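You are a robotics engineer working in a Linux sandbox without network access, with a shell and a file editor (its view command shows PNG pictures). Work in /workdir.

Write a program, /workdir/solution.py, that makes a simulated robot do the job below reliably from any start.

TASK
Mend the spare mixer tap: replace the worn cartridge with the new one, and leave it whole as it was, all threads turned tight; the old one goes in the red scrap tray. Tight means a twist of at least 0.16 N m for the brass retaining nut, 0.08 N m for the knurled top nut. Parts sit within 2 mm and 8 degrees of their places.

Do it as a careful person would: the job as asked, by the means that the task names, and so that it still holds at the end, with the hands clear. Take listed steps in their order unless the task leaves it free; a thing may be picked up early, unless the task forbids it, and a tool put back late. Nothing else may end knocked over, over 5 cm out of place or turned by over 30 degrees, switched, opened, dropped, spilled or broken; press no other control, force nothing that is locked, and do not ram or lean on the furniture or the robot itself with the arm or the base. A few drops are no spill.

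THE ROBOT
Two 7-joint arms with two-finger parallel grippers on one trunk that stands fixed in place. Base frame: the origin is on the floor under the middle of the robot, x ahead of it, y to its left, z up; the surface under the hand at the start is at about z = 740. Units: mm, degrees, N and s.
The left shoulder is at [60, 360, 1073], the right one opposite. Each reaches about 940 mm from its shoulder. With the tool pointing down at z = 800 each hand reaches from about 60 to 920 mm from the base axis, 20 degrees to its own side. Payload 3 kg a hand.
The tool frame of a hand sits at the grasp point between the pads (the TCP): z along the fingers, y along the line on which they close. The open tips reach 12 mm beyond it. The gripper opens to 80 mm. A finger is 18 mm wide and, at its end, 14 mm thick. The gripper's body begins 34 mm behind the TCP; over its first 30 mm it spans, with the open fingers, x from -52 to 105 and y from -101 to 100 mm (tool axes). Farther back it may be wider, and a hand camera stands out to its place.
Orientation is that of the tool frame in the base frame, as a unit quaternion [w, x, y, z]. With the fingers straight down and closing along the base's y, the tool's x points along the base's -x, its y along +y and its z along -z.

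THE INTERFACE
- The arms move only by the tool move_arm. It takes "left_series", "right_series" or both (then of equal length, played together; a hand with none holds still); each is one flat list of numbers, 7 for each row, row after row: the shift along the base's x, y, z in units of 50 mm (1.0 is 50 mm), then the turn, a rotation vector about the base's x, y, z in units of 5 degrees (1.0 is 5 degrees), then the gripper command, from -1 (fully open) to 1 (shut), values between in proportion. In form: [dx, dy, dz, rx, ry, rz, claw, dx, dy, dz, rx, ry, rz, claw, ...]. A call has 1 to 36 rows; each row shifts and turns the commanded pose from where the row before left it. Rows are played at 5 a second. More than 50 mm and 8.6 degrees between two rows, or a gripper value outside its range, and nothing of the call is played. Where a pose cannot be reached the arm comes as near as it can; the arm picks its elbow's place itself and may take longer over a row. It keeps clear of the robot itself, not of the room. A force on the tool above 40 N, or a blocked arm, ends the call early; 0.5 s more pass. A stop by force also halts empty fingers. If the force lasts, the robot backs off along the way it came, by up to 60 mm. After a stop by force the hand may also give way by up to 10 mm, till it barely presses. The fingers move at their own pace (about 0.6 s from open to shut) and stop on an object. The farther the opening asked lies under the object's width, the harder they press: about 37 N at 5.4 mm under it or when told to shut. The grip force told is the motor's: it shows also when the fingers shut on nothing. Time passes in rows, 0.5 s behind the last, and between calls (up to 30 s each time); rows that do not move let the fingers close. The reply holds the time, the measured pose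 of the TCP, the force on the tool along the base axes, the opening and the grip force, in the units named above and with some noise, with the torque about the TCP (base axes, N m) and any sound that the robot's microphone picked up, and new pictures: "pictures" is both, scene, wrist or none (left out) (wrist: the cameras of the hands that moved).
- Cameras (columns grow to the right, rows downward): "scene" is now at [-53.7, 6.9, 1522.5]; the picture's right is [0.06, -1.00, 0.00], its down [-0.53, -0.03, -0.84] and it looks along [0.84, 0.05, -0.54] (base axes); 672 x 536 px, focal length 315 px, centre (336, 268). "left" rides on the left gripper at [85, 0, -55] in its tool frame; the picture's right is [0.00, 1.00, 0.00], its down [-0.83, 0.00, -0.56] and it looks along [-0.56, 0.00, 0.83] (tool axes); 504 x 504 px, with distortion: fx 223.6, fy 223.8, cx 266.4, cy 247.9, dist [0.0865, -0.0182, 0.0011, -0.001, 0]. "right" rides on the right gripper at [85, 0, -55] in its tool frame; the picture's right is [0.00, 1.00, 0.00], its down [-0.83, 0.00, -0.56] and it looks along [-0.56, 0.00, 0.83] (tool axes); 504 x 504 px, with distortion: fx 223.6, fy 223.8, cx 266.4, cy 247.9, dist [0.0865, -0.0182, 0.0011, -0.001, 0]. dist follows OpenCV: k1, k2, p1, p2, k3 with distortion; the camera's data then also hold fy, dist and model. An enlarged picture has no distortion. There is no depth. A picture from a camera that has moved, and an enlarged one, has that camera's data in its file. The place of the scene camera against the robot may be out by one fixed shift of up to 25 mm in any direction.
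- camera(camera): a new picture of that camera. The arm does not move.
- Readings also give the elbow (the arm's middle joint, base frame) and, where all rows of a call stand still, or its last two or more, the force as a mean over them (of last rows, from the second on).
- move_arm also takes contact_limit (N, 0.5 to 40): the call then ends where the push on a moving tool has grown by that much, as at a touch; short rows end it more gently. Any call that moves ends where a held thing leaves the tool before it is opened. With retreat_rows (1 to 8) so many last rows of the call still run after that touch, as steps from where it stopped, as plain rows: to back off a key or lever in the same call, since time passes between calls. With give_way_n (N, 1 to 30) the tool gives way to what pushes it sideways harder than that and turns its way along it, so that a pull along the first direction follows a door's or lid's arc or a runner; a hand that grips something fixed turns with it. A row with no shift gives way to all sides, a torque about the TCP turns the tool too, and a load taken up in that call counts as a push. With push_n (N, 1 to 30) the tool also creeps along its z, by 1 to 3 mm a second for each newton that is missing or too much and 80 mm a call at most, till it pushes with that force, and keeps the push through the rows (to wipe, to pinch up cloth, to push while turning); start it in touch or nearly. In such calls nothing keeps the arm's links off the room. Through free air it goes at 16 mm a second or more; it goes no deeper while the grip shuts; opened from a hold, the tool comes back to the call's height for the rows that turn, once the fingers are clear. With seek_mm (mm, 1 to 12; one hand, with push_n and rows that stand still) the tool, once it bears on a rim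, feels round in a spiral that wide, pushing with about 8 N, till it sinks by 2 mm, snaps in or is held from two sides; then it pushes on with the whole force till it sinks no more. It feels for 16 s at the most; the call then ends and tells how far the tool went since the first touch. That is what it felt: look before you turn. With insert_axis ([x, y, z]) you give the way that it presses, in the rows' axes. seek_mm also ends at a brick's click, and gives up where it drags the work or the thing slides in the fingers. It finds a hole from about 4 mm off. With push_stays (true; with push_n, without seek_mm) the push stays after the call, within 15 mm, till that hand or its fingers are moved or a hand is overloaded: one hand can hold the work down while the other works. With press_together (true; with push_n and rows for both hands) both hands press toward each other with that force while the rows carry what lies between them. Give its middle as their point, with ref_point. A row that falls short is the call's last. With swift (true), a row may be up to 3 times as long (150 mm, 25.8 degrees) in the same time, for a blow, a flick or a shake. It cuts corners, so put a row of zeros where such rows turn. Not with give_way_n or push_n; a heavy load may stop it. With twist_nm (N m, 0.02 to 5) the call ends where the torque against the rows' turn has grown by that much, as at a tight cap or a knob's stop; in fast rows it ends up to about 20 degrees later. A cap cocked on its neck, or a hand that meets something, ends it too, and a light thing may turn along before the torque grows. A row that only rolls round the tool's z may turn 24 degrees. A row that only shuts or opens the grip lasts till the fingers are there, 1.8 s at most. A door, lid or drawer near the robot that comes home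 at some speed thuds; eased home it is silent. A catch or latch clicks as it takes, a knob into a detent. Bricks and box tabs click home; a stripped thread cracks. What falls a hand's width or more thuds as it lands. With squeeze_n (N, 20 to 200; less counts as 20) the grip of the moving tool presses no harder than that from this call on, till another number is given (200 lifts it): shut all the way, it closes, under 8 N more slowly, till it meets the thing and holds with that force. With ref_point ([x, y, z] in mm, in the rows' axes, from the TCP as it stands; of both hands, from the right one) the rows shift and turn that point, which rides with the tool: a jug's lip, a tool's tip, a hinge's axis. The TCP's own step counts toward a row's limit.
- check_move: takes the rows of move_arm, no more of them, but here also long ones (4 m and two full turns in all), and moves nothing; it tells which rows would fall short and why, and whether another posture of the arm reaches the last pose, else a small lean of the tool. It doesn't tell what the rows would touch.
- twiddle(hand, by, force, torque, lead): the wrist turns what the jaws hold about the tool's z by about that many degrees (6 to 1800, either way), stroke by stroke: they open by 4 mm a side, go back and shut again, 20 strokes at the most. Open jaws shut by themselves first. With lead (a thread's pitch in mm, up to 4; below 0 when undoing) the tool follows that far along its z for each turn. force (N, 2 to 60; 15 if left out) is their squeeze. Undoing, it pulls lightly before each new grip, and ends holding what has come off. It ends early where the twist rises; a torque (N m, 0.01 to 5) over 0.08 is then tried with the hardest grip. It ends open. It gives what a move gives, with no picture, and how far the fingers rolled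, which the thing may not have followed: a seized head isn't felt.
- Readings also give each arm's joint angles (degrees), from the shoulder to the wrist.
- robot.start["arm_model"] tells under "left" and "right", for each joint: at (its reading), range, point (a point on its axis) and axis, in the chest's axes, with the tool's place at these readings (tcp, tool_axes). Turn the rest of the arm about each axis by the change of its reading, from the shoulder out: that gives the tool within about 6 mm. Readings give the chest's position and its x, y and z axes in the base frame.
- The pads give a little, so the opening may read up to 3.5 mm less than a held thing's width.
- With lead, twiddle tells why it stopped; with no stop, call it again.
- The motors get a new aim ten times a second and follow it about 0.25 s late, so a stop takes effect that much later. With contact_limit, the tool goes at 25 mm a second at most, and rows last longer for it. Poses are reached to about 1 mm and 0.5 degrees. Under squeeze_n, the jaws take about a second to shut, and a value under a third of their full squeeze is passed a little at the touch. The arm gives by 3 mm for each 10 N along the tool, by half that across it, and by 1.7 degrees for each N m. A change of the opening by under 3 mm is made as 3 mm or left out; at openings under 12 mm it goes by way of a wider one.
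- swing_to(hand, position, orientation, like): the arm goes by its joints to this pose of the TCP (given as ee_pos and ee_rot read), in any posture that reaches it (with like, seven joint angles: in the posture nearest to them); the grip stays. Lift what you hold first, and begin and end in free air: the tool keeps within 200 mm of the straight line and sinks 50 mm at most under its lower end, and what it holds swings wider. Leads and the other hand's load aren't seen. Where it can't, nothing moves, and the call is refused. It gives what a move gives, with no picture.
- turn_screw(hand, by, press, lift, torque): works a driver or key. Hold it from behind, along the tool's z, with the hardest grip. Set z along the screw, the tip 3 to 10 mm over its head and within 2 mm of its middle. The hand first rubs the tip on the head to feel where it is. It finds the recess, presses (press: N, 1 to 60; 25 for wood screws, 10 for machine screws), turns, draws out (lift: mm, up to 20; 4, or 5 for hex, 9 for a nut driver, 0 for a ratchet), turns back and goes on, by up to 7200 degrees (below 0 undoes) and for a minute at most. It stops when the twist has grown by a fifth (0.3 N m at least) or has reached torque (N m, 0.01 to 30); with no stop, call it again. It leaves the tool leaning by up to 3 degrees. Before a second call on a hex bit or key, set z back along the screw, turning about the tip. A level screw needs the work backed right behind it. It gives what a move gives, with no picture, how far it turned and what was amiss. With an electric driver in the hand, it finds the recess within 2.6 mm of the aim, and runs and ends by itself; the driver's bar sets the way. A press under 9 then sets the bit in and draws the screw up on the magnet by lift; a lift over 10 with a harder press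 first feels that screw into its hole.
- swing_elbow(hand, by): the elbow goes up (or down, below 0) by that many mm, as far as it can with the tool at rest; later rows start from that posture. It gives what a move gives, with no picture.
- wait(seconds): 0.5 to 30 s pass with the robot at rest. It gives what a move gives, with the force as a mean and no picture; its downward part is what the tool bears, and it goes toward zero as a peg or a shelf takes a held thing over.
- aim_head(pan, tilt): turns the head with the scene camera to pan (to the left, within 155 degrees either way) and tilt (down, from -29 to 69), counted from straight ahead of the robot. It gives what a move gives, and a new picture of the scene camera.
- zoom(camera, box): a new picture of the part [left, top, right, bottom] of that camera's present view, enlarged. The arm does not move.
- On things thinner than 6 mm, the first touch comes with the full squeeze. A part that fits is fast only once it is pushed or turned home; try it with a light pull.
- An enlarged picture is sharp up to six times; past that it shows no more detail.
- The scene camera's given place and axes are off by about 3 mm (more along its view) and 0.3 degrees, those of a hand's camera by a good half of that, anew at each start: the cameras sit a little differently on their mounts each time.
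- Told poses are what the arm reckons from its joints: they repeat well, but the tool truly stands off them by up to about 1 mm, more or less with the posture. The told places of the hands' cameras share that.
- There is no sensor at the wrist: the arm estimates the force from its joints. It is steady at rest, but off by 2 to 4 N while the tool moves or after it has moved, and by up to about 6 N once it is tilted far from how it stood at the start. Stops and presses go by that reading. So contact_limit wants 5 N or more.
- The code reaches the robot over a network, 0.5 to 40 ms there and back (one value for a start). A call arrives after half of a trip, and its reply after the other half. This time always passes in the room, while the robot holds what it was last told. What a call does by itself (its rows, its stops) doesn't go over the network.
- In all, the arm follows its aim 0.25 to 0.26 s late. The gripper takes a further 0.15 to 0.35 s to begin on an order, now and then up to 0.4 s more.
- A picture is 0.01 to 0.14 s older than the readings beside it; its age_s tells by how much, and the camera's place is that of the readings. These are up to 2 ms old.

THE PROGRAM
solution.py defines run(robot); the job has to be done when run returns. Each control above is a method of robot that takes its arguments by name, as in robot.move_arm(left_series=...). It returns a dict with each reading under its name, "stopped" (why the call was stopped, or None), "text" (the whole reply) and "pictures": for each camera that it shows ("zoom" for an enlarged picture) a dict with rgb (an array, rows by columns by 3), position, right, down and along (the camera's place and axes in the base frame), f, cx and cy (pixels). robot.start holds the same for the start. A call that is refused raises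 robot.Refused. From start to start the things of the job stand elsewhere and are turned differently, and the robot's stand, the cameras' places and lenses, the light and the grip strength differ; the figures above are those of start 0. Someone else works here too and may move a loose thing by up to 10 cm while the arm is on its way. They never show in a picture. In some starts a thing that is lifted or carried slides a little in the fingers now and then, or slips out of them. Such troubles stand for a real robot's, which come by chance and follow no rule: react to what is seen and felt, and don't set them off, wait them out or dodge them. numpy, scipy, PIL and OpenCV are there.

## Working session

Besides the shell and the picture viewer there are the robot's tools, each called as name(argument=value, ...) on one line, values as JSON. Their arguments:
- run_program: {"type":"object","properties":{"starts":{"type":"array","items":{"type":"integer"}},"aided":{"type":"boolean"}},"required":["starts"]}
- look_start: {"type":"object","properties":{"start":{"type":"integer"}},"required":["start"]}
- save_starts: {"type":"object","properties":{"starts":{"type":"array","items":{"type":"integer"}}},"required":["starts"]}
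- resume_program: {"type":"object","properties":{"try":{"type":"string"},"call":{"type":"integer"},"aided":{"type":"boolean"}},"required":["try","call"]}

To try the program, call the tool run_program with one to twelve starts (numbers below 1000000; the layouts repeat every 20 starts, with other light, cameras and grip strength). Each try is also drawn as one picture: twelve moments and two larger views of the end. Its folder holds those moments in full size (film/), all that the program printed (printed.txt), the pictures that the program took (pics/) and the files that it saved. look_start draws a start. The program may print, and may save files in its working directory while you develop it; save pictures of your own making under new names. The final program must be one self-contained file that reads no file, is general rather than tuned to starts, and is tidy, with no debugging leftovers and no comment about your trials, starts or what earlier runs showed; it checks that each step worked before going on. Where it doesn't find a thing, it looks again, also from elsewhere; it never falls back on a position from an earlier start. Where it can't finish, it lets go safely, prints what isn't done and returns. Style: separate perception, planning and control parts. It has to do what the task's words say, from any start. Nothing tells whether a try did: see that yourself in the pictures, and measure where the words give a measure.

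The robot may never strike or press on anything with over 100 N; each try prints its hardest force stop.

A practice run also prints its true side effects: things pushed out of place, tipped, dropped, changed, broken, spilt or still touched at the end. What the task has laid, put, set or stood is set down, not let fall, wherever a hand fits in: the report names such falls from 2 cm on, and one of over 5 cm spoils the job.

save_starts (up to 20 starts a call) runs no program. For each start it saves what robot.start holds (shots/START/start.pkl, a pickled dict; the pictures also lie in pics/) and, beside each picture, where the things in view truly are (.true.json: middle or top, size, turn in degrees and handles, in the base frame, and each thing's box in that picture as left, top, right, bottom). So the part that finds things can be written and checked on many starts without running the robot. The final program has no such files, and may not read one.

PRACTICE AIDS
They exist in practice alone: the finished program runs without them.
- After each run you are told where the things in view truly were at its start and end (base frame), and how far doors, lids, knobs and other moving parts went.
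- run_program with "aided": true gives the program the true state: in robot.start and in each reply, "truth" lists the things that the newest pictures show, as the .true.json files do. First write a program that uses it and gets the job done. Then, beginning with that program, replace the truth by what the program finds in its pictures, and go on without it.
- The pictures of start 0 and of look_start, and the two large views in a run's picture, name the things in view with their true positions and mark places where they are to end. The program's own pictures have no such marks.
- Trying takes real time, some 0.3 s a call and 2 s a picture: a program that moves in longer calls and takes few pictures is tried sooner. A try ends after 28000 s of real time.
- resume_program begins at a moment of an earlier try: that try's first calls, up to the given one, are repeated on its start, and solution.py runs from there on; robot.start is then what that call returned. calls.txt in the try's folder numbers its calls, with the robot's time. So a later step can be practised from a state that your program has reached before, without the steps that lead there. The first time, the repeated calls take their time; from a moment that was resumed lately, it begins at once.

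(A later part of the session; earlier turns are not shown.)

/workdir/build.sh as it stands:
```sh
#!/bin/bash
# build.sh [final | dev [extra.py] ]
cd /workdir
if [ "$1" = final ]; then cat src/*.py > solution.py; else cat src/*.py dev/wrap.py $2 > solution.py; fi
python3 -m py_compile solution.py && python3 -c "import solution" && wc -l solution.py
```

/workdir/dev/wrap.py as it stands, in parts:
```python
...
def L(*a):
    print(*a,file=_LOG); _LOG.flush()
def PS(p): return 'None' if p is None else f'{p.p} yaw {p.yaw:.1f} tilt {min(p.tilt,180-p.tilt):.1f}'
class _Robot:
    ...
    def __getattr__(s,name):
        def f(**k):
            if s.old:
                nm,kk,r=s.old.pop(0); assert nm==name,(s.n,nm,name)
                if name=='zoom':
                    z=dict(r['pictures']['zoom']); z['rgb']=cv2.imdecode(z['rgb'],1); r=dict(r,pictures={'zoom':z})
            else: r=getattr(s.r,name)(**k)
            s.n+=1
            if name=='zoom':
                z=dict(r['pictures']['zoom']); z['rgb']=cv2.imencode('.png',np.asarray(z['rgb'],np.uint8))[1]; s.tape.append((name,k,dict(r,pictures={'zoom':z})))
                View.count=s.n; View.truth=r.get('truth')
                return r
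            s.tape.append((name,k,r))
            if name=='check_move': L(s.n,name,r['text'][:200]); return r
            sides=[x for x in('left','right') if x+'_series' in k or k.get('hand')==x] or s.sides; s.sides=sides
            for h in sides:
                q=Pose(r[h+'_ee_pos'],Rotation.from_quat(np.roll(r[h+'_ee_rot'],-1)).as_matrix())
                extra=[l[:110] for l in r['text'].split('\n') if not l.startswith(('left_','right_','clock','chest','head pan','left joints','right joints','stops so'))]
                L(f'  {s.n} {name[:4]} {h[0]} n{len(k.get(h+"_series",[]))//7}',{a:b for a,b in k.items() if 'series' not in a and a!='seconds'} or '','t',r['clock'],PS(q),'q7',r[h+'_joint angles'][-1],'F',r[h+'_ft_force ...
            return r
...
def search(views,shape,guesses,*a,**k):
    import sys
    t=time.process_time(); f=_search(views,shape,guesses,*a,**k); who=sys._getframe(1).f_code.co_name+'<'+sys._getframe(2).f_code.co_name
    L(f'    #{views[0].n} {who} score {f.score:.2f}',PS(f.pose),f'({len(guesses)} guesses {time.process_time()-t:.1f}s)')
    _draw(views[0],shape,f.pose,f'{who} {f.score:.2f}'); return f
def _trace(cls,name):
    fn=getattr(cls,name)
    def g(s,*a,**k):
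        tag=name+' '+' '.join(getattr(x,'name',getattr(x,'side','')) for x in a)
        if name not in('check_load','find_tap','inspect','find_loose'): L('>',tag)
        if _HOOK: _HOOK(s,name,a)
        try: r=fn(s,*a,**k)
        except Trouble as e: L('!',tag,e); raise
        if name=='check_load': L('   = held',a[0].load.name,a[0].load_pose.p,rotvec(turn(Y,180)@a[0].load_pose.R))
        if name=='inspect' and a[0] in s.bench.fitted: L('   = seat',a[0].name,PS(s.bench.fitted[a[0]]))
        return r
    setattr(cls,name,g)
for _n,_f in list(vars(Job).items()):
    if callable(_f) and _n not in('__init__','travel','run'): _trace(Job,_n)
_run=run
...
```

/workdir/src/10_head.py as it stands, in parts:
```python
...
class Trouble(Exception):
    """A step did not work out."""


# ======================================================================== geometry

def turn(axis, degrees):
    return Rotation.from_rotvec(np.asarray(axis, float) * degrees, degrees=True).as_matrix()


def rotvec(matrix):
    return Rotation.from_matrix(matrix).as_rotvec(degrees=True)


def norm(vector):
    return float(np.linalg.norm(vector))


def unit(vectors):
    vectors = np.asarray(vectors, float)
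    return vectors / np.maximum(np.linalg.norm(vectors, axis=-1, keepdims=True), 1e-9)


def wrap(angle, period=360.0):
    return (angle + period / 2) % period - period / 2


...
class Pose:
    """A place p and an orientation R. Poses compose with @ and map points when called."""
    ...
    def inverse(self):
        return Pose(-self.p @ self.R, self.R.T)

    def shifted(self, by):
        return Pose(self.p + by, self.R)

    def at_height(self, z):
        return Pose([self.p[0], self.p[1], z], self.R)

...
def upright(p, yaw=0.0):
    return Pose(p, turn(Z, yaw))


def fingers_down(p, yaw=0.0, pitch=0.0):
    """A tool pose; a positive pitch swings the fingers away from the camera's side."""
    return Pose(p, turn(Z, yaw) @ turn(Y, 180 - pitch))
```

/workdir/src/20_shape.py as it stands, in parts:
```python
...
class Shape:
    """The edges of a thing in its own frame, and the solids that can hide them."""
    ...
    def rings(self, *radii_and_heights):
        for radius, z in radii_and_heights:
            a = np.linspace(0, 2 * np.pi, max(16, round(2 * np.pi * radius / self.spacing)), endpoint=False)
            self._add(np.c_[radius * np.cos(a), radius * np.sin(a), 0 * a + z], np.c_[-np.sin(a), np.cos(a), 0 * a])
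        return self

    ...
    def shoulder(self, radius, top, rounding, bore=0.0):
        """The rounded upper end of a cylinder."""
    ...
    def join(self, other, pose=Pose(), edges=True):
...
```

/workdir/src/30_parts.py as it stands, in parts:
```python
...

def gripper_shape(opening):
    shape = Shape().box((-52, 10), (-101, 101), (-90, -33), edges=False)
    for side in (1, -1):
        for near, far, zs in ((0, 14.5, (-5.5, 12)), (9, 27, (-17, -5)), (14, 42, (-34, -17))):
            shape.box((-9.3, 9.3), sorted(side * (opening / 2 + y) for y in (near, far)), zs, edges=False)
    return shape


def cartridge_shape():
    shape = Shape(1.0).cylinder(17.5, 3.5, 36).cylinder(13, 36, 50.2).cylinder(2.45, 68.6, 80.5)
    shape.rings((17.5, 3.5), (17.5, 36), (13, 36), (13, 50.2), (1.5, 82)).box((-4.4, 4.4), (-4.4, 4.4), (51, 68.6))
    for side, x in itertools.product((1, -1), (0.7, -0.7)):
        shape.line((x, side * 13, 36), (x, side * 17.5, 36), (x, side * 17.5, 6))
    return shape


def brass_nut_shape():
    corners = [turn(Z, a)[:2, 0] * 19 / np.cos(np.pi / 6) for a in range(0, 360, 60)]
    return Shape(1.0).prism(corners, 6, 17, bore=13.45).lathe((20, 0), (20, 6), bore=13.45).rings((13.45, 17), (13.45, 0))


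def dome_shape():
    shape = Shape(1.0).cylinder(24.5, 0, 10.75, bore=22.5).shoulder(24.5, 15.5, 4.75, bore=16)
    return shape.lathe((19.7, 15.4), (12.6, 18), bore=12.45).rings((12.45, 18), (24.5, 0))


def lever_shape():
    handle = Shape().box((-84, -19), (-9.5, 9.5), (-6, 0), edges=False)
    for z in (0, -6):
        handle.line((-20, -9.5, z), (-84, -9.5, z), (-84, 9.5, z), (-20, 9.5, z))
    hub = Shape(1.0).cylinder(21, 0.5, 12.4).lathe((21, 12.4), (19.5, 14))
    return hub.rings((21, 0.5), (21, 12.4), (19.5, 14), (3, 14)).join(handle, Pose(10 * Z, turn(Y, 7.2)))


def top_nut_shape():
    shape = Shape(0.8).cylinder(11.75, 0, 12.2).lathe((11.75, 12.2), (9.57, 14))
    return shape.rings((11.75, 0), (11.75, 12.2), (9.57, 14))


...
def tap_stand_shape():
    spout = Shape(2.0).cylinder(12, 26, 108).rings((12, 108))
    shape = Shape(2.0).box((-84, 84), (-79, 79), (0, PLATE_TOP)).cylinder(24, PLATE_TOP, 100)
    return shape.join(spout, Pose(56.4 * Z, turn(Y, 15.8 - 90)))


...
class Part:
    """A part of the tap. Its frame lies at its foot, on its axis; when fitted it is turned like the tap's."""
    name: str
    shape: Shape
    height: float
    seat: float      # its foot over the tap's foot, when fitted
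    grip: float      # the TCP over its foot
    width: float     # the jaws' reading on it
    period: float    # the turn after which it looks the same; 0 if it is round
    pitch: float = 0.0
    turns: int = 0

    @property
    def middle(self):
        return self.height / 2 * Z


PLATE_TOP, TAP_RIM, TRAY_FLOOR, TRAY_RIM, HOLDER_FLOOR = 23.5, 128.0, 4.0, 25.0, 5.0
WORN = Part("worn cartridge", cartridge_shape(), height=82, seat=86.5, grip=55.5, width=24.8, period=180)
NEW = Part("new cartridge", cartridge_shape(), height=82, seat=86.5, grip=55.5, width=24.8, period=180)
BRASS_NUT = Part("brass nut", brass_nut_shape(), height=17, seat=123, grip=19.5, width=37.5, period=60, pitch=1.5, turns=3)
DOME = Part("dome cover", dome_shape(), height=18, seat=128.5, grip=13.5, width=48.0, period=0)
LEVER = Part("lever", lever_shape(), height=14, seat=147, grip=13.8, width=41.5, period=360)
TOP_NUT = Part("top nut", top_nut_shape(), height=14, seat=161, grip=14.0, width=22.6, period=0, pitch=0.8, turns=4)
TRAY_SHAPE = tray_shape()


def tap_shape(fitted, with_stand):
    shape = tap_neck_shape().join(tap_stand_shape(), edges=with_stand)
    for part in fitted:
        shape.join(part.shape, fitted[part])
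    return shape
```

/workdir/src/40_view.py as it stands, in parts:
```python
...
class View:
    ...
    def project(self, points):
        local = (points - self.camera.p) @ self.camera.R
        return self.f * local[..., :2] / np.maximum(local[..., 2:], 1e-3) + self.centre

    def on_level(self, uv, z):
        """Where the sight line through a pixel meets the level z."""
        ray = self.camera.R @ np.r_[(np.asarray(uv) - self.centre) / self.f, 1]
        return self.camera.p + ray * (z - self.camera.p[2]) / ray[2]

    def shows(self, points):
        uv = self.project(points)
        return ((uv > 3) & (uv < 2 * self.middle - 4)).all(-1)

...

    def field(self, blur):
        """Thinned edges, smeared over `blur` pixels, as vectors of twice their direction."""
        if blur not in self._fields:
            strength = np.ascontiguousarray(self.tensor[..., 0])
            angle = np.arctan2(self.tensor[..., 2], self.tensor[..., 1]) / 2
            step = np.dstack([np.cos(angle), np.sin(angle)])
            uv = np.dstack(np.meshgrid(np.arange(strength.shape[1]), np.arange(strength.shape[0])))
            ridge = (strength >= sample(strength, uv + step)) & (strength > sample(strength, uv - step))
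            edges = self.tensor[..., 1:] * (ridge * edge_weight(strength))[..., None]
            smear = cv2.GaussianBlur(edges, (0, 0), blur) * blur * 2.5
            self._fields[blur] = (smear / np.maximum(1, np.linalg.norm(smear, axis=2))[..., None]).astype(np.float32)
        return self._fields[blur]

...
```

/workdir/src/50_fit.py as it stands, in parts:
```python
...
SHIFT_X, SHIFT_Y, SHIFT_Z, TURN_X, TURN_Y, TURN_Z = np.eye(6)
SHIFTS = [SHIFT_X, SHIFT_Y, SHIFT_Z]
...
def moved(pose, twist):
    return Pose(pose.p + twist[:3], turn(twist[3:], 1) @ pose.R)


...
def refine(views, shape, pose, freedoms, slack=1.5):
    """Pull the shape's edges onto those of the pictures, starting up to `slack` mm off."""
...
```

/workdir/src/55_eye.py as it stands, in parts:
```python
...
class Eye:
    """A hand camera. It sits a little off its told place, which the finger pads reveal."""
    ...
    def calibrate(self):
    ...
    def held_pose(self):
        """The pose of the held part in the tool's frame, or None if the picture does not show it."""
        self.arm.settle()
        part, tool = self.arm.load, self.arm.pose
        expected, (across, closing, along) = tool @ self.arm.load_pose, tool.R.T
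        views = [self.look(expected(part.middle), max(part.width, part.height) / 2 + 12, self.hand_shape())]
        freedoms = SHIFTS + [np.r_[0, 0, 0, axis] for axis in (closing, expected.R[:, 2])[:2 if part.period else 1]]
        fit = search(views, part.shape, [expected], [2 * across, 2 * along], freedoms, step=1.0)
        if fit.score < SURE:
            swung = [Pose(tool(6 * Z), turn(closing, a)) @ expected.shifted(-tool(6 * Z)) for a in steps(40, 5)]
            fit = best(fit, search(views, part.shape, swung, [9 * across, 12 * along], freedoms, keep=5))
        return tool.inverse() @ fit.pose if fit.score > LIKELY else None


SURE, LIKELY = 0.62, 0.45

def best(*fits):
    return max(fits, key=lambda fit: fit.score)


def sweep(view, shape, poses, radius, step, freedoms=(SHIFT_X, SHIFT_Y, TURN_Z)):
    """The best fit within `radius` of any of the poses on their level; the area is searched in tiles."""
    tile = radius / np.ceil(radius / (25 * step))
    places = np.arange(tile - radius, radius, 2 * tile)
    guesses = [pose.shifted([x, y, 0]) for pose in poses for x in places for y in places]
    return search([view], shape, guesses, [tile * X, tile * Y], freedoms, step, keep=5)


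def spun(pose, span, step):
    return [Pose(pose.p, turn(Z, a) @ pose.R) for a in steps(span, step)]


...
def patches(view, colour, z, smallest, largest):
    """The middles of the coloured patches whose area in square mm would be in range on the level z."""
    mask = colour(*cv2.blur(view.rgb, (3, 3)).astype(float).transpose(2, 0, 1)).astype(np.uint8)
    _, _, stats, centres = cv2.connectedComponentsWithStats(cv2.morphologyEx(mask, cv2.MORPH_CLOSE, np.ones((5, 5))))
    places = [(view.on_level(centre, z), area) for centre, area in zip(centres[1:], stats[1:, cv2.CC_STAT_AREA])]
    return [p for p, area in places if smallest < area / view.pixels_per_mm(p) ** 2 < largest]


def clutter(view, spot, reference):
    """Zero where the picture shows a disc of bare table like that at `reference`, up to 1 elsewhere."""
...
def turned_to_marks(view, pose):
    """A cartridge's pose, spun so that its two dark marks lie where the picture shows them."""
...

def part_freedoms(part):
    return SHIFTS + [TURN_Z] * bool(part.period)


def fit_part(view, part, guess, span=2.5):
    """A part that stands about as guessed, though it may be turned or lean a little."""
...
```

```bash
cd /workdir && cp -r src tmp/src_v1 && cat > src/60_plan.py <<'E'


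# ======================================================================== planning

TABLE_GUESS = 740.0
WRIST, REACH = -210 * Z, 797.0      # the wrist in the tool's frame, and how far it gets from the shoulder
OVER_TAP = 204.0                    # height of the TCP over the tap's foot at which every held part clears the tap
HOVER = 28.0


@dataclass
class Block:
    """The room that a thing takes: a rectangle about a pose, grown by a rounding, up to a height over the pose."""
    pose: Pose
    half: tuple
    rounding: float
    height: float

    def gap(self, points):
        outside = np.maximum(np.abs(self.pose.inverse()(points)[..., :2]) - self.half, 0)
        return np.linalg.norm(outside, axis=-1) - self.rounding


def tray_blocks(pose, x, y, rim):
    walls = [Block(pose @ Pose(side * place), half, 3, rim)
             for place, half in ((x * X, (0, y)), (y * Y, (x, 0))) for side in (1, -1)]
    return walls + [Block(pose, (x, y), 0, TRAY_FLOOR)]


@dataclass
class Bench:
    """What is known of the things on the table. A part that is in a hand is in none of the tables."""
    tap: Pose = None
    tray: Pose = None
    holder: Pose = None
    fitted: dict = field(default_factory=dict)      # part -> pose in the tap's frame
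    loose: dict = field(default_factory=dict)       # part -> pose in the base frame
    lost: dict = field(default_factory=dict)        # part -> where it was last
    unknown: list = field(default_factory=list)     # places where something was in the way
    overviews: list = field(default_factory=list)

    @property
    def table(self):
        return self.tap.p[2] if self.tap else TABLE_GUESS

    def forget(self, part):
        for table in (self.fitted, self.loose, self.lost):
            table.pop(part, None)

    def blocks(self, without=None):
        top = max([TAP_RIM] + [pose.p[2] + part.height for part, pose in self.fitted.items()])
        found = [Block(self.tap, (0, 0), 25, top), Block(self.tap, PLATE, 0, PLATE_TOP),
                 Block(self.tap @ Pose(-50 * X), (50, 0), 13, top if LEVER in self.fitted else 100),
                 Block(self.tap @ Pose((LEAFLET + 110) * X), (100, 200), 0, 120)]
        found += tray_blocks(self.tray, 77, 62, TRAY_RIM) + tray_blocks(self.holder.at_height(self.table), 52, 67, 18)
        for part, pose in self.loose.items():
            if part is not without:
                frame = upright(pose.p, pose.yaw)
                points = frame.inverse()(pose(part.shape.points))
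                low, high = points.min(0), points.max(0)
                found.append(Block(frame @ Pose((low + high) / 2), (high - low)[:2] / 2, 0, (high - low)[2] / 2))
        return found + [Block(Pose(place).at_height(self.table), (0, 0), 60, NEW.height)
                        for place in (*self.lost.values(), *self.unknown)]

    def clearance(self, points, margin, without=None):
        """The least height of each set of points over the table and over all that is within `margin` of them."""
        floor = np.full(points.shape[:-1], self.table)
        for block in self.blocks(without):
            floor = np.maximum(floor, (block.gap(points) < margin) * (block.pose.p[2] + block.height))
        return (points[..., 2] - floor).min(-1)

    def in_tray(self, part):
        return part in self.loose and (np.abs(self.tray.inverse()(self.loose[part](part.middle))) < (62, 48, 50)).all()


def hand_points(opening):
    """Points on the outside of the fingers, the gripper's body, its camera and the wrist."""
    shape = Shape(12.0)
    for box in (*finger_boxes(opening), ((-24, 24), (-101, 101), (-90, -34)), ((-52, 0), (-30, 30), (-90, -45)),
                ((0, 109), (-22, 22), (-90, -60)), ((-55, 55), (-55, 55), (-280, -90))):
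        shape.box(*box)
    return shape.points


def hull(arm):
    points = hand_points(arm.width)
    return np.vstack([points, arm.load_pose(arm.load.shape.points[::8])]) if arm.load else points


def level_distance(a, b):
    return norm((np.asarray(a) - b)[:2])


def bearing(arm, point):
    return float(np.degrees(np.arctan2(*(point - arm.shoulder)[1::-1])))


def overreach(arm, pose):
    return max(0.0, norm(pose(WRIST) - arm.shoulder) - REACH)


def within_reach(arm, pose):
    """The pose, drawn toward the shoulder as far as need be."""
    while overreach(arm, pose):
        pose = pose.shifted(10 * unit((arm.shoulder - pose.p) * [1, 1, 0]))
    return pose


def line(start, end, step, turn_step=8.0):
    shift, spin = end.p - start.p, rotvec(end.R @ start.R.T)
    count = int(np.ceil(max(norm(shift) / step, norm(spin) / turn_step) - 1e-3))
    return [moved(start, np.r_[shift, spin] * (k + 1) / count) for k in range(count)]


def plan_route(bench, arm, goal):
    """Corners of a path that goes up, over everything, and down; a wide turn goes by way of straight ahead."""
    corners = [arm.aim, goal]
    if abs(goal.yaw - arm.aim.yaw) > 150:
        corners.insert(1, fingers_down((arm.aim.p + goal.p) / 2, (arm.aim.yaw + goal.yaw) / 2))
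    way, points = [arm.aim] + [pose for a, b in zip(corners, corners[1:]) for pose in line(a, b, 15)], hull(arm)
    height = 10 - bench.clearance(np.array([pose.at_height(0)(points) for pose in way]), 15).min()
    return [corner.at_height(max(height, corner.p[2])) for corner in corners] + [goal]


def survey_poses(arm):
    return [fingers_down([x, arm.sign * y, z], pitch=pitch) for x, y, z, pitch in
            ((660, 250, 1120, 10), (600, 420, 1100, 15), (700, 180, 1150, 25), (560, 250, 1100, 0))]


def rest_pose(arm):
    return fingers_down([420, arm.sign * 420, 1050])


def search_pattern(bench, place):
    """Patches of the table round a place, nearest first, each with a direction to look at it from."""
    for shift, yaw in ((0, 0), (40, 45), (-40, -45)):
        grid = [Pose(place + [x + shift, y + shift, 0], turn(Z, yaw)).at_height(bench.table)
                for x in steps(300, 150) for y in steps(300, 150) if np.hypot(x, y) < (220 if shift else 340)]
        yield from sorted((patch for patch in grid if bench.tap.inverse()(patch.p)[0] < LEAFLET + 60),
                          key=lambda patch: level_distance(patch.p, place))


def grip_on(part, spin=0.0, pitch=0.0, depth=None):
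    """A tool pose in the part's frame, closing across its waist. Without arguments: the working grip."""
    return fingers_down(part.waist * Z, spin, pitch) @ Pose((part.waist - part.grip if depth is None else -depth) * Z)


def grip_pitch(load_pose):
    """The hand's pitch at which its load stands upright."""
    return float(np.degrees(np.arctan2(-load_pose.R[0, 2], -load_pose.R[2, 2])))


def is_working_grip(part, load_pose):
    offset, spin = load_pose(part.grip * Z), load_pose.inverse().yaw
    return (abs(grip_pitch(load_pose)) < 7 and abs(offset[0]) < 4 and -2.5 < offset[2] < 5
            and (not part.period or abs(wrap(spin, part.period)) < 15))


def stagger(part):
    """The angle between the closing lines of two hands that hold a part from either end."""
    return min(90.0, 2 * np.degrees(np.arctan2(18, part.width)) + 24)


def jaw_opening(part):
    return min(FULL_OPENING, part.width + 20)


def plan_grip(bench, arms, part, pitch=0.0):
    """The arm, of these in order of preference, and the tool pose that take a loose part nearest to the wanted grip."""
    pose, options = bench.loose[part], []
    for spin, lean in itertools.product(np.arange(-180, 180, 5.0), repeat=2):
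        grip, inverted = pose @ grip_on(part, spin, lean), abs(lean) > 165
        if grip.tilt < 135 or abs(grip.R[2, 1]) > 0.4 or 100 < abs(lean) <= 165:
            continue
        misfit = wrap(spin - stagger(part) / 2, 180) if inverted and part is LEVER else wrap(spin, part.flats)
        awkward = abs(wrap(spin, part.period)) * (pose.tilt < 25) if part.period else 0
        cost = (abs(wrap(lean, 180) if inverted else lean - pitch) + (180 - grip.tilt) ** 2 / 70 + 200 * abs(grip.R[2, 1])
                + 10 * abs(misfit) + min(awkward, 30) + 0.1 * abs(wrap(grip.yaw - bench.tap.yaw)))
        for rank, arm in enumerate(arms):
            for deep, depth in enumerate((4, 7) if lean else (None,)):
                grip = pose @ grip_on(part, spin, lean, depth)
                if -170 < grip.yaw < 92 + bearing(arm, grip.p) and not overreach(arm, grip):
                    options.append((cost + 40 * rank + 10 * deep, arm, grip))
    points = hand_points(jaw_opening(part))
    for _, arm, grip in sorted(options, key=lambda option: option[0]):
        if bench.clearance(np.vstack([grip(points), standoff(part, pose, grip, 20)(points)]), 3, part) > -0.5:
            return arm, grip
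    raise Trouble(f"there is no room for a hand at the {part.name}")


def standoff(part, pose, grip, gap):
    """The tool pose straight behind a grip from which the fingertips are `gap` short of the part."""
    return grip @ Pose((grip.inverse()(pose(part.shape.points))[:, 2].min() - FINGER_TIPS - gap) * Z)


def plan_rest(bench, arm, place):
    """The tool pose that puts the load down at a place, as upright as the bulk of the hand allows."""
    part, held, wanted = arm.load, arm.load_pose, grip_pitch(arm.load_pose)
    if abs(wanted) < 20:
        yaw = bench.tap.yaw + (50 if part is LEVER and abs(held.inverse().yaw) > 90 else 0)
    else:
        far = wanted > 0 and level_distance(arm.shoulder, place) > 700
        yaw = bearing(arm, place) if far else -90 * arm.sign * np.sign(wanted)
    for pitch in np.linspace(wanted, 0, 25):
        tool = fingers_down(0 * Z, yaw, pitch)
        tool = tool.shifted(place - np.r_[tool(held(part.middle))[:2], tool(held(part.shape.points))[:, 2].min()])
        if bench.clearance(tool(hand_points(arm.width)[hand_points(arm.width)[:, 2] < 0]), 5) > 4:
            break
    return tool


def plan_handover(bench, giver):
    """Where two hands meet face to face, so that a part that is held by its foot is taken by its top."""
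    meeting = Pose([440, 0, bench.table + 290], turn(X, 90 * giver.sign) @ turn(Y, 180))
    grip = grip_on(giver.load, giver.load_pose.inverse().yaw - stagger(giver.load))
    offers = [meeting @ Pose(0 * Z, turn(Z, half_turn)) @ grip.inverse() @ giver.load_pose.inverse() for half_turn in (0, 180)]
    return max(offers, key=lambda offer: offer.R[2, 0]), meeting


def free_spot(bench, arms, room):
    """A bare place in front of the tap that these arms reach, with `room` round it and a free way there."""
    reference, blocks = bench.tap(-170 * X), bench.blocks()
    overviews = [view for view in bench.overviews if view.shows(reference)]
    underway = [block for block in blocks if block.gap(bench.tap.p) > 50] + [Block(bench.tap @ Pose(-100 * X), (0, 0), 13, 0)]

    def cost(spot):
        crowding = max(room - block.gap(spot) for block in blocks)
        passing = max(35 - block.gap(np.linspace(bench.tap.p, spot, 20)).min() for block in underway)
        stretch = max(level_distance(arm.shoulder, spot) for arm in arms)
        return (level_distance(spot, bench.tap.p) + 0.3 * stretch + 10 * max(0, stretch - REACH + 60)
                + 30 * max(0, crowding) + 3 * max(0, passing)
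                + 1500 * min([clutter(view, spot, reference) for view in overviews], default=0))
    return min((bench.tap([x, y, 0]) for x in (-200, -230, -260) for y in steps(330, 15)), key=cost)


def plan_scrapping(bench, arms):
    """The arm, the place in the tray and the grip's pitch for the worn cartridge; a leaning hand reaches farther."""
    for pitch, share, arm in itertools.product((0, 35), (0, 1), arms):
        place = bench.tray(share * np.sign(bench.tray.inverse()(arm.shoulder)) * [30, 20, 0] + TRAY_FLOOR * Z)
        if not overreach(arm, fingers_down(place + WORN.grip * Z + 10 * X, bearing(arm, place), pitch)):
            return arm, place, pitch
    raise Trouble("the scrap tray is out of reach")


def split_turn(total, longest):
    """Wrist strokes that add up to `total`, each a multiple of 60 degrees so that flats are met again."""
    sixths = int(np.ceil(total / 60))
    return [60 * len(share) for share in np.array_split(range(sixths), int(np.ceil(sixths / (longest // 60))))]
E
cat > src/70_arm.py <<'E'


# ======================================================================== control

FULL_SQUEEZE = 200
GIVE = 0.7           # mm that the aim has to lead the tool for each newton
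HEX_TORQUE, KNURL_TORQUE, LOOSENING_TORQUE = 0.5, 0.12, 0.9


def helix(start, degrees, rise=0.0, step=23.0):
    """Rolls round the tool's axis, anticlockwise as seen from behind the hand if positive.
    The rise comes in steps that are large enough for the arm to follow."""
    shares, back = np.linspace(0, 1, int(np.ceil(abs(degrees) / step)) + 1)[1:], -start.R[:, 2]
    return [moved(start, np.r_[back * 0.2 * round(5 * rise * share), back * degrees * share]) for share in shares]


class Arm:
    """One arm. Rows are steps of the commanded pose, so that is tracked beside the readings."""

    def __init__(self, robot, side):
        self.robot, self.side, self.reply = robot, side, robot.start
        model = robot.start["arm_model"][side]
        self.shoulder = robot.start["chest position"] + np.array(model["point"][0]) @ robot.start["chest axes"]
        self.sign, self.wrist_range = np.sign(self.shoulder[1]), model["range"][-1]
        self.aim, self.opening, self.at_rest = self.pose, FULL_OPENING, True
        self.free_place, self.free_wrist = self.aim.p, self.wrist
        self.load, self.load_pose = None, None

    def reading(self, name):
        return self.reply[f"{self.side}_{name}"]

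    @property
    def pose(self):
        return Pose(self.reading("ee_pos"), Rotation.from_quat(np.roll(self.reading("ee_rot"), -1)).as_matrix())

    @property
    def width(self):
        return self.reading("width")

    @property
    def wrist(self):
        return self.reading("joint angles")[-1]

    @property
    def roll_room(self):
        """How far the wrist can still roll anticlockwise and clockwise."""
        return self.wrist_range[1] - 12 - self.wrist, self.wrist - self.wrist_range[0] - 12

    def play(self, plan, **options):
        """Run through poses and jaw openings; tells whether a limit among the options ended that early."""
        for first in range(0, len(plan), 36):
            rows, aim = [], self.aim
            for entry in plan[first:first + 36]:
                goal, self.opening = (entry, self.opening) if isinstance(entry, Pose) else (aim, entry)
                rows += [*(goal.p - aim.p) / 50, *rotvec(goal.R @ aim.R.T) / 5, 1 - 2 * self.opening / FULL_OPENING]
                aim = goal
            self.reply = self.robot.move_arm(**{f"{self.side}_series": [float(x) for x in rows]}, **options)
            stopped = self.reply["stopped"] or "out of reach" * ("out of reach" in self.reply["text"])
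            self.aim, self.at_rest = self.pose if stopped else aim, False
            if self.load and self.width < self.load.width - 8:
                part, self.load = self.load, None
                raise Lost(part, self.pose.p, "slipped out of the fingers")
            if stopped and "asked" not in stopped:
                raise Trouble(f"the {self.side} arm was stopped: {stopped}")
            if stopped:
                return True
        return False

    def settle(self):
        """Let the arm come to rest in free air, and bring the tracked aim in line with the reading."""
        if not self.at_rest:
            self.reply, self.at_rest = self.robot.wait(seconds=0.5), True
            error = np.r_[self.pose.p - self.aim.p, rotvec(self.pose.R @ self.aim.R.T)]
            self.aim = moved(self.aim, error * (1.0 if np.abs(error).max() > 1.2 else 0.4))

    def go(self, *corners, opening=None):
        """Move through free air."""
        plan, start = [] if opening in (None, self.opening) else [opening], self.aim
        for corner in corners:
            plan, start = plan + line(start, corner, 30 if self.load else 48), corner
        try:
            self.play(plan)
        finally:
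            self.free_place, self.free_wrist = self.aim.p, self.wrist

    def withdraw(self):
        """Let go, and draw the hand back to where it last stood in free air."""
        self.load = None
        clear = Pose(self.free_place, self.aim.R)
        self.play([min(FULL_OPENING, self.width + 16), *line(self.aim, clear, 25), *helix(clear, self.free_wrist - self.wrist)])

    def feel(self, goal, limit, step=4.0):
        """Go slowly to the goal; tells whether a push of `limit` stopped the hand on the way."""
        return self.play(line(self.aim, goal, step, turn_step=3.0), contact_limit=limit)

    def roll(self, degrees, rise=0.0, step=23.0, **options):
        return self.play(helix(self.aim, degrees, rise, step), **options)

    def grasp(self, part, pose, grip):
        """Slide the open fingers over a part from straight behind the grip, and shut them."""
        self.go(standoff(part, pose, grip, 8), opening=jaw_opening(part))
        self.settle()
        if self.feel(grip, 10) and norm(self.pose.p - grip.p) > 2.5:
            raise Trouble(f"the fingers met something on the way to the {part.name}")
        self.play([0.0], squeeze_n=FULL_SQUEEZE)
        if not -2.5 < self.width - part.width < 11:
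            raise Trouble(f"the fingers shut to {self.width:.1f} mm, which is not the {part.name}")
        self.load, self.load_pose = part, self.pose.inverse() @ pose

    def regrip(self, degrees, place=None):
        """Open, roll the wrist, and shut again on the same nut; if a place is given, stand upright there."""
        start = self.aim if place is None else fingers_down(place, self.aim.yaw)
        self.play([self.load.width + 13, *line(self.aim, start, 10), *helix(start, degrees), 0.0], squeeze_n=FULL_SQUEEZE)
        if abs(self.width - self.load.width) > 2.5:
            raise Trouble(f"the fingers did not find the {self.load.name} again")

    def twiddle(self, degrees, torque):
        """Turn the nut on between light fingers; gives how far they rolled till the twist rose, or None."""
        self.reply = self.robot.twiddle(hand=self.side, by=degrees, torque=torque, lead=self.load.pitch)
        self.aim = self.pose
        return self.reply["fingers rolled"] if self.reply["stopped"] else None

    def draw_out(self, height, limit):
        """Lift the load straight up, gently at first; tells whether it came."""
        first = self.aim.shifted(min(limit * GIVE + 6, height - self.aim.p[2]) * Z)
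        return not self.play(line(self.aim, first, 1.5) + line(first, first.at_height(height), 5), contact_limit=limit)


def unscrew(arm, degrees, height):
    """Turn the gripped nut off its thread, which should take `degrees`, and lift it to the given height."""
    nut, angle = arm.load, 0.0
    lead, high = nut.pitch / 360, min(arm.roll_room[0], 90)
    for total in (degrees, 360, 360, 360):
        for stroke in split_turn(total, high - angle + arm.roll_room[1]):
            if arm.roll(high - angle, (high - angle) * lead, twist_nm=LOOSENING_TORQUE):
                raise Trouble(f"the {nut.name} does not turn")
            arm.regrip(-stroke)
            angle = high - stroke
        arm.roll(min(45, high) - angle, (45 - angle) * lead + 0.5, twist_nm=LOOSENING_TORQUE)
        angle, rest = min(45, high), arm.aim
        if arm.draw_out(height, 10):
            return
        arm.feel(rest, 10)
    raise Trouble(f"the {nut.name} does not come off its thread")


def screw_on(arm, seated):
    """Run the nut, which rests on its thread, down and tighten it; `seated` is the TCP's place then."""
    nut = arm.load
    left, lead = 360.0 * nut.turns, nut.pitch / 360
    while left > 60:
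        arm.regrip(arm.roll_room[0] // 60 * 60, seated + lead * left * Z)
        stroke = min(arm.roll_room[1], left - 50)
        if arm.roll(-stroke, -stroke * lead - 0.4, twist_nm=HEX_TORQUE):
            break
        left -= stroke
    if not (tighten_hexagon if nut.period else tighten_knurl)(arm, seated):
        raise Trouble(f"the {nut.name} does not get tight")


def tighten_hexagon(arm, seated):
    """Turn slowly till the twist has risen, and make sure that it does so again at once."""
    for _ in range(5):
        if arm.roll_room[1] < 130:
            arm.regrip(arm.roll_room[0] // 60 * 60, seated)
        if arm.roll(40 - arm.roll_room[1], -0.4, 8, twist_nm=HEX_TORQUE) and arm.roll(-30, 0, 3, twist_nm=HEX_TORQUE):
            return True
    return False


def tighten_knurl(arm, seated):
    """Turn till the twist rises at once, then on with the hardest grip, which slips at twice the twist asked."""
    for _ in range(5):
        rolled = arm.twiddle(400, KNURL_TORQUE)
        arm.regrip(min(arm.roll_room[0], 120), seated)
        if rolled is not None and rolled < 30:
            arm.roll(-60, 0, 8)
            return True
    return False
E
cat > src/80_job.py <<'E'


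# ======================================================================== the job

TRIES = 7
LOOK_OPENING = 66.0


class Job:
    def __init__(self, robot):
        self.robot = robot
        self.arms = [Arm(robot, side) for side in ("left", "right")]        # the one that works on the tap comes first
        self.eyes = {arm: Eye(robot, arm) for arm in self.arms}
        self.bench = Bench(fitted={part: Pose(part.seat * Z) for part in (WORN, BRASS_NUT, DOME, LEVER, TOP_NUT)})
        self.levels = {}                                                    # seat -> the level at which its part was found

    def other(self, arm):
        return self.arms[arm is self.arms[0]]

    def travel(self, arm, goal):
        """Move an arm over everything to a pose, with the other one out of the way."""
        other = self.other(arm)
        if norm(other.aim.p - rest_pose(other).p) > 20:
            other.go(*plan_route(self.bench, other, rest_pose(other)))
        arm.go(*plan_route(self.bench, arm, goal), opening=None if arm.load else LOOK_OPENING)

    # ---------------------------------------------------------------- looking

    def survey(self):
        """Calibrate the cameras, and find the tap, the new cartridge and the scrap tray."""
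        bench, uncalibrated = self.bench, set(self.arms)
        for poses in zip(*map(survey_poses, self.arms)):
            views = {}
            for arm, pose in zip(self.arms, poses):
                arm.go(pose)
                if arm in uncalibrated and self.eyes[arm].calibrate():
                    uncalibrated.remove(arm)
                views[arm] = self.eyes[arm].look(pose.at_height(bench.table).p + 60 * X, 330)
            bench.overviews += views.values()
            bench.tap = bench.tap or spot_tap(views.values(), bench.fitted, bench.table)
            for arm, view in views.items():
                bench.tray = bench.tray or spot_tray(self.eyes[arm], view, bench.table)
                bench.holder = bench.holder or spot_spare(self.eyes[arm], view, bench.table)
            if bench.tap and bench.tray and bench.holder and not uncalibrated:
                bench.loose[NEW] = bench.holder
                self.arms.sort(key=lambda arm: level_distance(arm.shoulder, bench.tap.p))
                return
        raise Trouble("the tap, the new cartridge or the scrap tray is not to be seen")

    def find_tap(self):
        """Hover over the tap and measure where it stands; gives the close picture of its top."""
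        arm, bench = self.arms[0], self.bench
        for aside in (0, 0, 30, -30):
            self.travel(arm, within_reach(arm, bench.tap @ fingers_down([0, aside, OVER_TAP])))
            stand = measure_stand(self.eyes[arm], bench.fitted, bench.tap)
            if stand:
                shift, bench.tap = norm(stand.p - bench.tap.p), stand
                if shift < 15:
                    view = self.eyes[arm].look(stand(150 * Z), 40)
                    bench.tap = measure_neck(view, bench.fitted, stand)
                    return view
        raise Trouble("the tap is not to be seen")

    def inspect(self, part):
        """Measure the topmost part on the tap; gives its pose, or None if it is not there."""
        bench, view = self.bench, self.find_tap()
        pose = measure_fitted(view, part, bench.fitted, bench.tap)
        if pose:
            bench.forget(part)
            bench.fitted[part] = bench.tap.inverse() @ pose
        return pose

    def measure(self, arm, part):
        """Measure a loose part from where the hand is."""
        known = self.bench.loose[part]
        fit = fit_part(self.eyes[arm].look(known(part.middle), part.radius + 18), part, known, span=9)
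        if fit.score < LIKELY:
            raise Lost(part, known.p, "is not where it was")
        self.bench.loose[part] = fit.pose

    def find_tray(self, arm):
        bench, eye = self.bench, self.eyes[arm]
        for aside in (0, 60, -60):
            self.travel(arm, within_reach(arm, fingers_down(bench.tray.p + [-50, aside, OVER_TAP])))
            tray = spot_tray(eye, eye.look(bench.tray.p, 260), bench.table)
            if tray:
                bench.tray = tray
                return
        raise Trouble("the scrap tray is not to be seen")

    def hunt(self, part):
        """Look for a lost part on the tap and on the table round the place where it was last."""
        bench, place = self.bench, self.bench.lost[part]
        if level_distance(place, bench.tap.p) < 40 and self.inspect(part):
            return
        for patch in search_pattern(bench, place):
            viewpoint = patch @ fingers_down([max(0, 400 - patch.p[0]), 0, OVER_TAP + 10])
            arm = min(self.arms, key=lambda arm: overreach(arm, viewpoint))
            self.travel(arm, within_reach(arm, viewpoint))
            pose = spot_stray(self.eyes[arm], part, patch.p, bench.tap, bench.fitted, bench.loose)
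            if pose:
                bench.forget(part)
                bench.loose[part] = pose
                return
        raise Trouble(f"the {part.name} is nowhere to be seen")

    def check_load(self, arm):
        arm.load_pose = self.eyes[arm].held_pose() or arm.load_pose

    # ---------------------------------------------------------------- handling

    def take_off(self, part):
        arm, bench, pose = self.arms[0], self.bench, self.inspect(part)
        if not pose:
            raise Lost(part, bench.tap.p, "is not on the tap")
        rise, spin = pose.p[2] - self.levels.setdefault(part.seat, pose.p[2]), bench.tap.yaw - pose.yaw
        arm.grasp(part, pose, pose @ grip_on(part, spin - wrap(spin, part.period) if part.period else spin))
        if part.pitch:
            unscrew(arm, max(60, 360 * (part.turns - max(0, rise - 0.6) / part.pitch)), bench.table + OVER_TAP)
        elif not arm.draw_out(bench.table + OVER_TAP, 21):
            raise Trouble(f"the {part.name} does not come off")
        bench.forget(part)
        return arm

    def pick_up(self, part, arms, pitch):
        bench = self.bench
        arm, grip = plan_grip(bench, arms, part, pitch)
        self.travel(arm, standoff(part, bench.loose[part], grip, 20))
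        self.measure(arm, part)
        arm, grip = plan_grip(bench, [arm], part, pitch)
        if norm(rotvec(grip.R @ arm.aim.R.T)) > 15:
            self.travel(arm, standoff(part, bench.loose[part], grip, 20))
        arm.grasp(part, bench.loose[part], grip)
        if not arm.draw_out(arm.aim.p[2] + 22, 15):
            raise Trouble(f"the {part.name} is stuck")
        bench.forget(part)
        return arm

    def set_down(self, arm, place):
        part, bench = arm.load, self.bench
        self.travel(arm, plan_rest(bench, arm, place).shifted(HOVER * Z))
        self.check_load(arm)
        goal = plan_rest(bench, arm, place)
        if norm(rotvec(goal.R @ arm.aim.R.T)) > 8:
            self.travel(arm, goal.shifted(HOVER * Z))
        if not (arm.feel(goal.shifted(3 * Z), 10, 5) or arm.feel(goal.shifted(-10 * Z), 7, 1)) or arm.pose.p[2] > goal.p[2] + 8:
            bench.unknown.append(place)
            raise Trouble(f"the {part.name} did not come to rest where it should")
        bench.loose[part] = arm.pose @ arm.load_pose
        if bench.loose[part].tilt < 45:
            bench.loose[part] = upright(place, bench.loose[part].yaw)
        arm.withdraw()

    def park(self, arm, *others):
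        """Set the load down on the table, within reach of the other arms given."""
        leaning = abs(grip_pitch(arm.load_pose)) > 20
        self.set_down(arm, free_spot(self.bench, [arm, *others], 125 if leaning else 62))

    def hand_over(self, giver):
        """Pass a part that was taken upside down to the other hand."""
        part, taker = giver.load, self.other(giver)
        self.check_load(giver)
        offer, meeting = plan_handover(self.bench, giver)
        self.travel(giver, offer)
        giver.settle()
        taker.go(meeting @ Pose(-150 * Z), meeting @ Pose(-45 * Z), opening=LOOK_OPENING)
        expected = giver.pose @ giver.load_pose
        fit = fit_part(self.eyes[taker].look(expected(part.middle), part.radius + 18), part, expected, span=5)
        pose = fit.pose if fit.score > LIKELY else expected
        taker.grasp(part, pose, pose @ grip_on(part, (pose.inverse() @ meeting).yaw))
        giver.free_place = giver.aim(-120 * Z)
        giver.withdraw()
        return taker

    def fetch(self, arm, part, pitch=0):
        """Get a part into this arm's hand, by way of the table if it lies wrong or out of that arm's reach."""
        for _ in range(4):
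            holder = self.take_off(part) if part in self.bench.fitted else self.pick_up(part, [arm, self.other(arm)], pitch)
            lean = grip_pitch(holder.load_pose)
            if holder is arm and (abs(lean - pitch) < 10 if part is WORN else is_working_grip(part, arm.load_pose)):
                return
            self.park(self.hand_over(holder) if abs(lean) > 135 else holder, arm)
        raise Trouble(f"the {part.name} cannot be gripped as it has to be")

    # ---------------------------------------------------------------- steps

    def remove(self, part):
        if part in self.bench.fitted:
            self.park(self.take_off(part))

    def scrap(self, part):
        bench = self.bench
        arm, _, pitch = plan_scrapping(bench, self.arms)
        if not bench.in_tray(part):
            self.fetch(arm, part, pitch)
            self.find_tray(arm)
            self.set_down(arm, plan_scrapping(bench, [arm])[1])
        self.find_tray(arm)
        self.measure(arm, part)
        if not bench.in_tray(part):
            raise Trouble(f"the {part.name} is not in the scrap tray")

    def install(self, part):
        arm, bench = self.arms[0], self.bench
        self.fetch(arm, part)
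        self.find_tap()
        self.check_load(arm)
        if not is_working_grip(part, arm.load_pose):
            raise Trouble(f"the {part.name} has shifted in the fingers")
        spin = (bench.tap.inverse() @ arm.pose @ arm.load_pose).yaw
        bench.fitted[part] = upright(part.seat * Z, spin - wrap(spin, part.period) if part.period else spin)
        goal, thread = bench.tap @ bench.fitted[part] @ arm.load_pose.inverse(), part.pitch * part.turns
        arm.go(goal.at_height(arm.aim.p[2]))
        arm.settle()
        arm.feel(goal.shifted((thread + 4) * Z), 12, 3)
        if arm.pose.p[2] - goal.p[2] > thread + part.stroke + 2:
            raise Trouble(f"the {part.name} does not go on")
        arm.feel(goal.shifted(-(part.push * GIVE + 3) * Z), part.push, 1.0)
        if part.pitch:
            screw_on(arm, bench.tap((part.seat + part.grip) * Z))
        arm.withdraw()
        pose = self.inspect(part)
        if not pose:
            raise Lost(part, bench.tap.p, "did not stay on the tap")
        askew = part.period >= 180 and abs(wrap(bench.fitted[part].yaw, part.period)) > 6.5
        if pose.p[2] - self.levels[part.seat] > 1.3 or askew:
            raise Trouble(f"the {part.name} is not home")

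    def stand_clear(self):
        self.travel(self.arms[0], rest_pose(self.arms[0]))

    # ---------------------------------------------------------------- recovery

    def free_hands(self):
        """Bring both hands back to free air, empty; what does not rest on something is set down first."""
        bench = self.bench
        for arm in sorted(self.arms, key=lambda arm: arm.load is not None):
            if arm.load in bench.fitted and arm.draw_out(bench.table + OVER_TAP, 10):
                bench.forget(arm.load)
            if arm.load and arm.load not in (*bench.fitted, *bench.loose):
                self.park(arm)
            else:
                arm.withdraw()

    def attempt(self, step, *arguments):
        """Do a step, recovering from what goes wrong; tells whether it worked."""
        for retry in range(TRIES):
            try:
                if retry:
                    self.free_hands()
                    for part in list(self.bench.lost):
                        self.hunt(part)
                step(*arguments)
                return True
            except (Trouble, self.robot.Refused) as trouble:
                print(f"Setback: {trouble}")
                if isinstance(trouble, Lost):
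                    self.bench.forget(trouble.part)
                    self.bench.lost[trouble.part] = trouble.place
        return False

    def give_up(self):
        for step in (self.free_hands, self.stand_clear):
            try:
                step()
            except (Trouble, self.robot.Refused) as trouble:
                print(f"While clearing the hands: {trouble}")

    def run(self):
        covers = (TOP_NUT, LEVER, DOME, BRASS_NUT)
        agenda = ([(self.remove, part) for part in covers] + [(self.scrap, WORN)]
                  + [(self.install, part) for part in (NEW, *covers[::-1])])
        if self.attempt(self.survey):
            while agenda and self.attempt(*agenda[0]):
                del agenda[0]
            if agenda or not self.attempt(self.stand_clear):
                self.give_up()
        undone = ", ".join(f"{step.__name__} the {part.name}" for step, part in agenda)
        print(f"Not done: {undone}." if agenda else "The tap is mended, and the worn cartridge is in the scrap tray.")


def run(robot):
    Job(robot).run()
E
python3 - <<'E'
p='/workdir/src/10_head.py'; s=open(p).read()
s=s.replace('''    """A step did not work out."""
''','''    """A step did not work out."""


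class Lost(Trouble):
    """A part is gone from the place where it should be."""

    def __init__(self, part, place, how):
        super().__init__(f"the {part.name} {how}")
        self.part, self.place = part, place
''')
open(p,'w').write(s)
p='/workdir/src/30_parts.py'; s=open(p).read()
a=s.index('def gripper_shape'); b=s.index('def cartridge_shape')
s=s[:a]+'''def finger_boxes(opening):
    return [((-9.3, 9.3), sorted(side * (opening / 2 + y) for y in ys), zs) for side in (1, -1)
            for ys, zs in (((0, 14.5), (-5.5, FINGER_TIPS)), ((9, 27), (-17, -5)), ((14, 42), (-34, -17)))]


def gripper_shape(opening):
    shape = Shape()
    for box in (((-52, 10), (-101, 101), (-90, -33)), *finger_boxes(opening)):
        shape.box(*box, edges=False)
    return shape


'''+s[b:]
s=s.replace('.box((-84, 84), (-79, 79), (0, PLATE_TOP))','.box(*np.outer(PLATE, (-1, 1)), (0, PLATE_TOP))')
s=s.replace("shape.rings((17.5, 3.5), (17.5, 36),","shape.rings((9, 0), (17.5, 3.5), (17.5, 36),")
a=s.index('    seat: float '); b=s.index('TRAY_SHAPE = ')
s=s[:a]+'''    seat: float             # its foot over the tap's foot, when fitted
    waist: float            # the middle of the band that the fingers hold, over its foot
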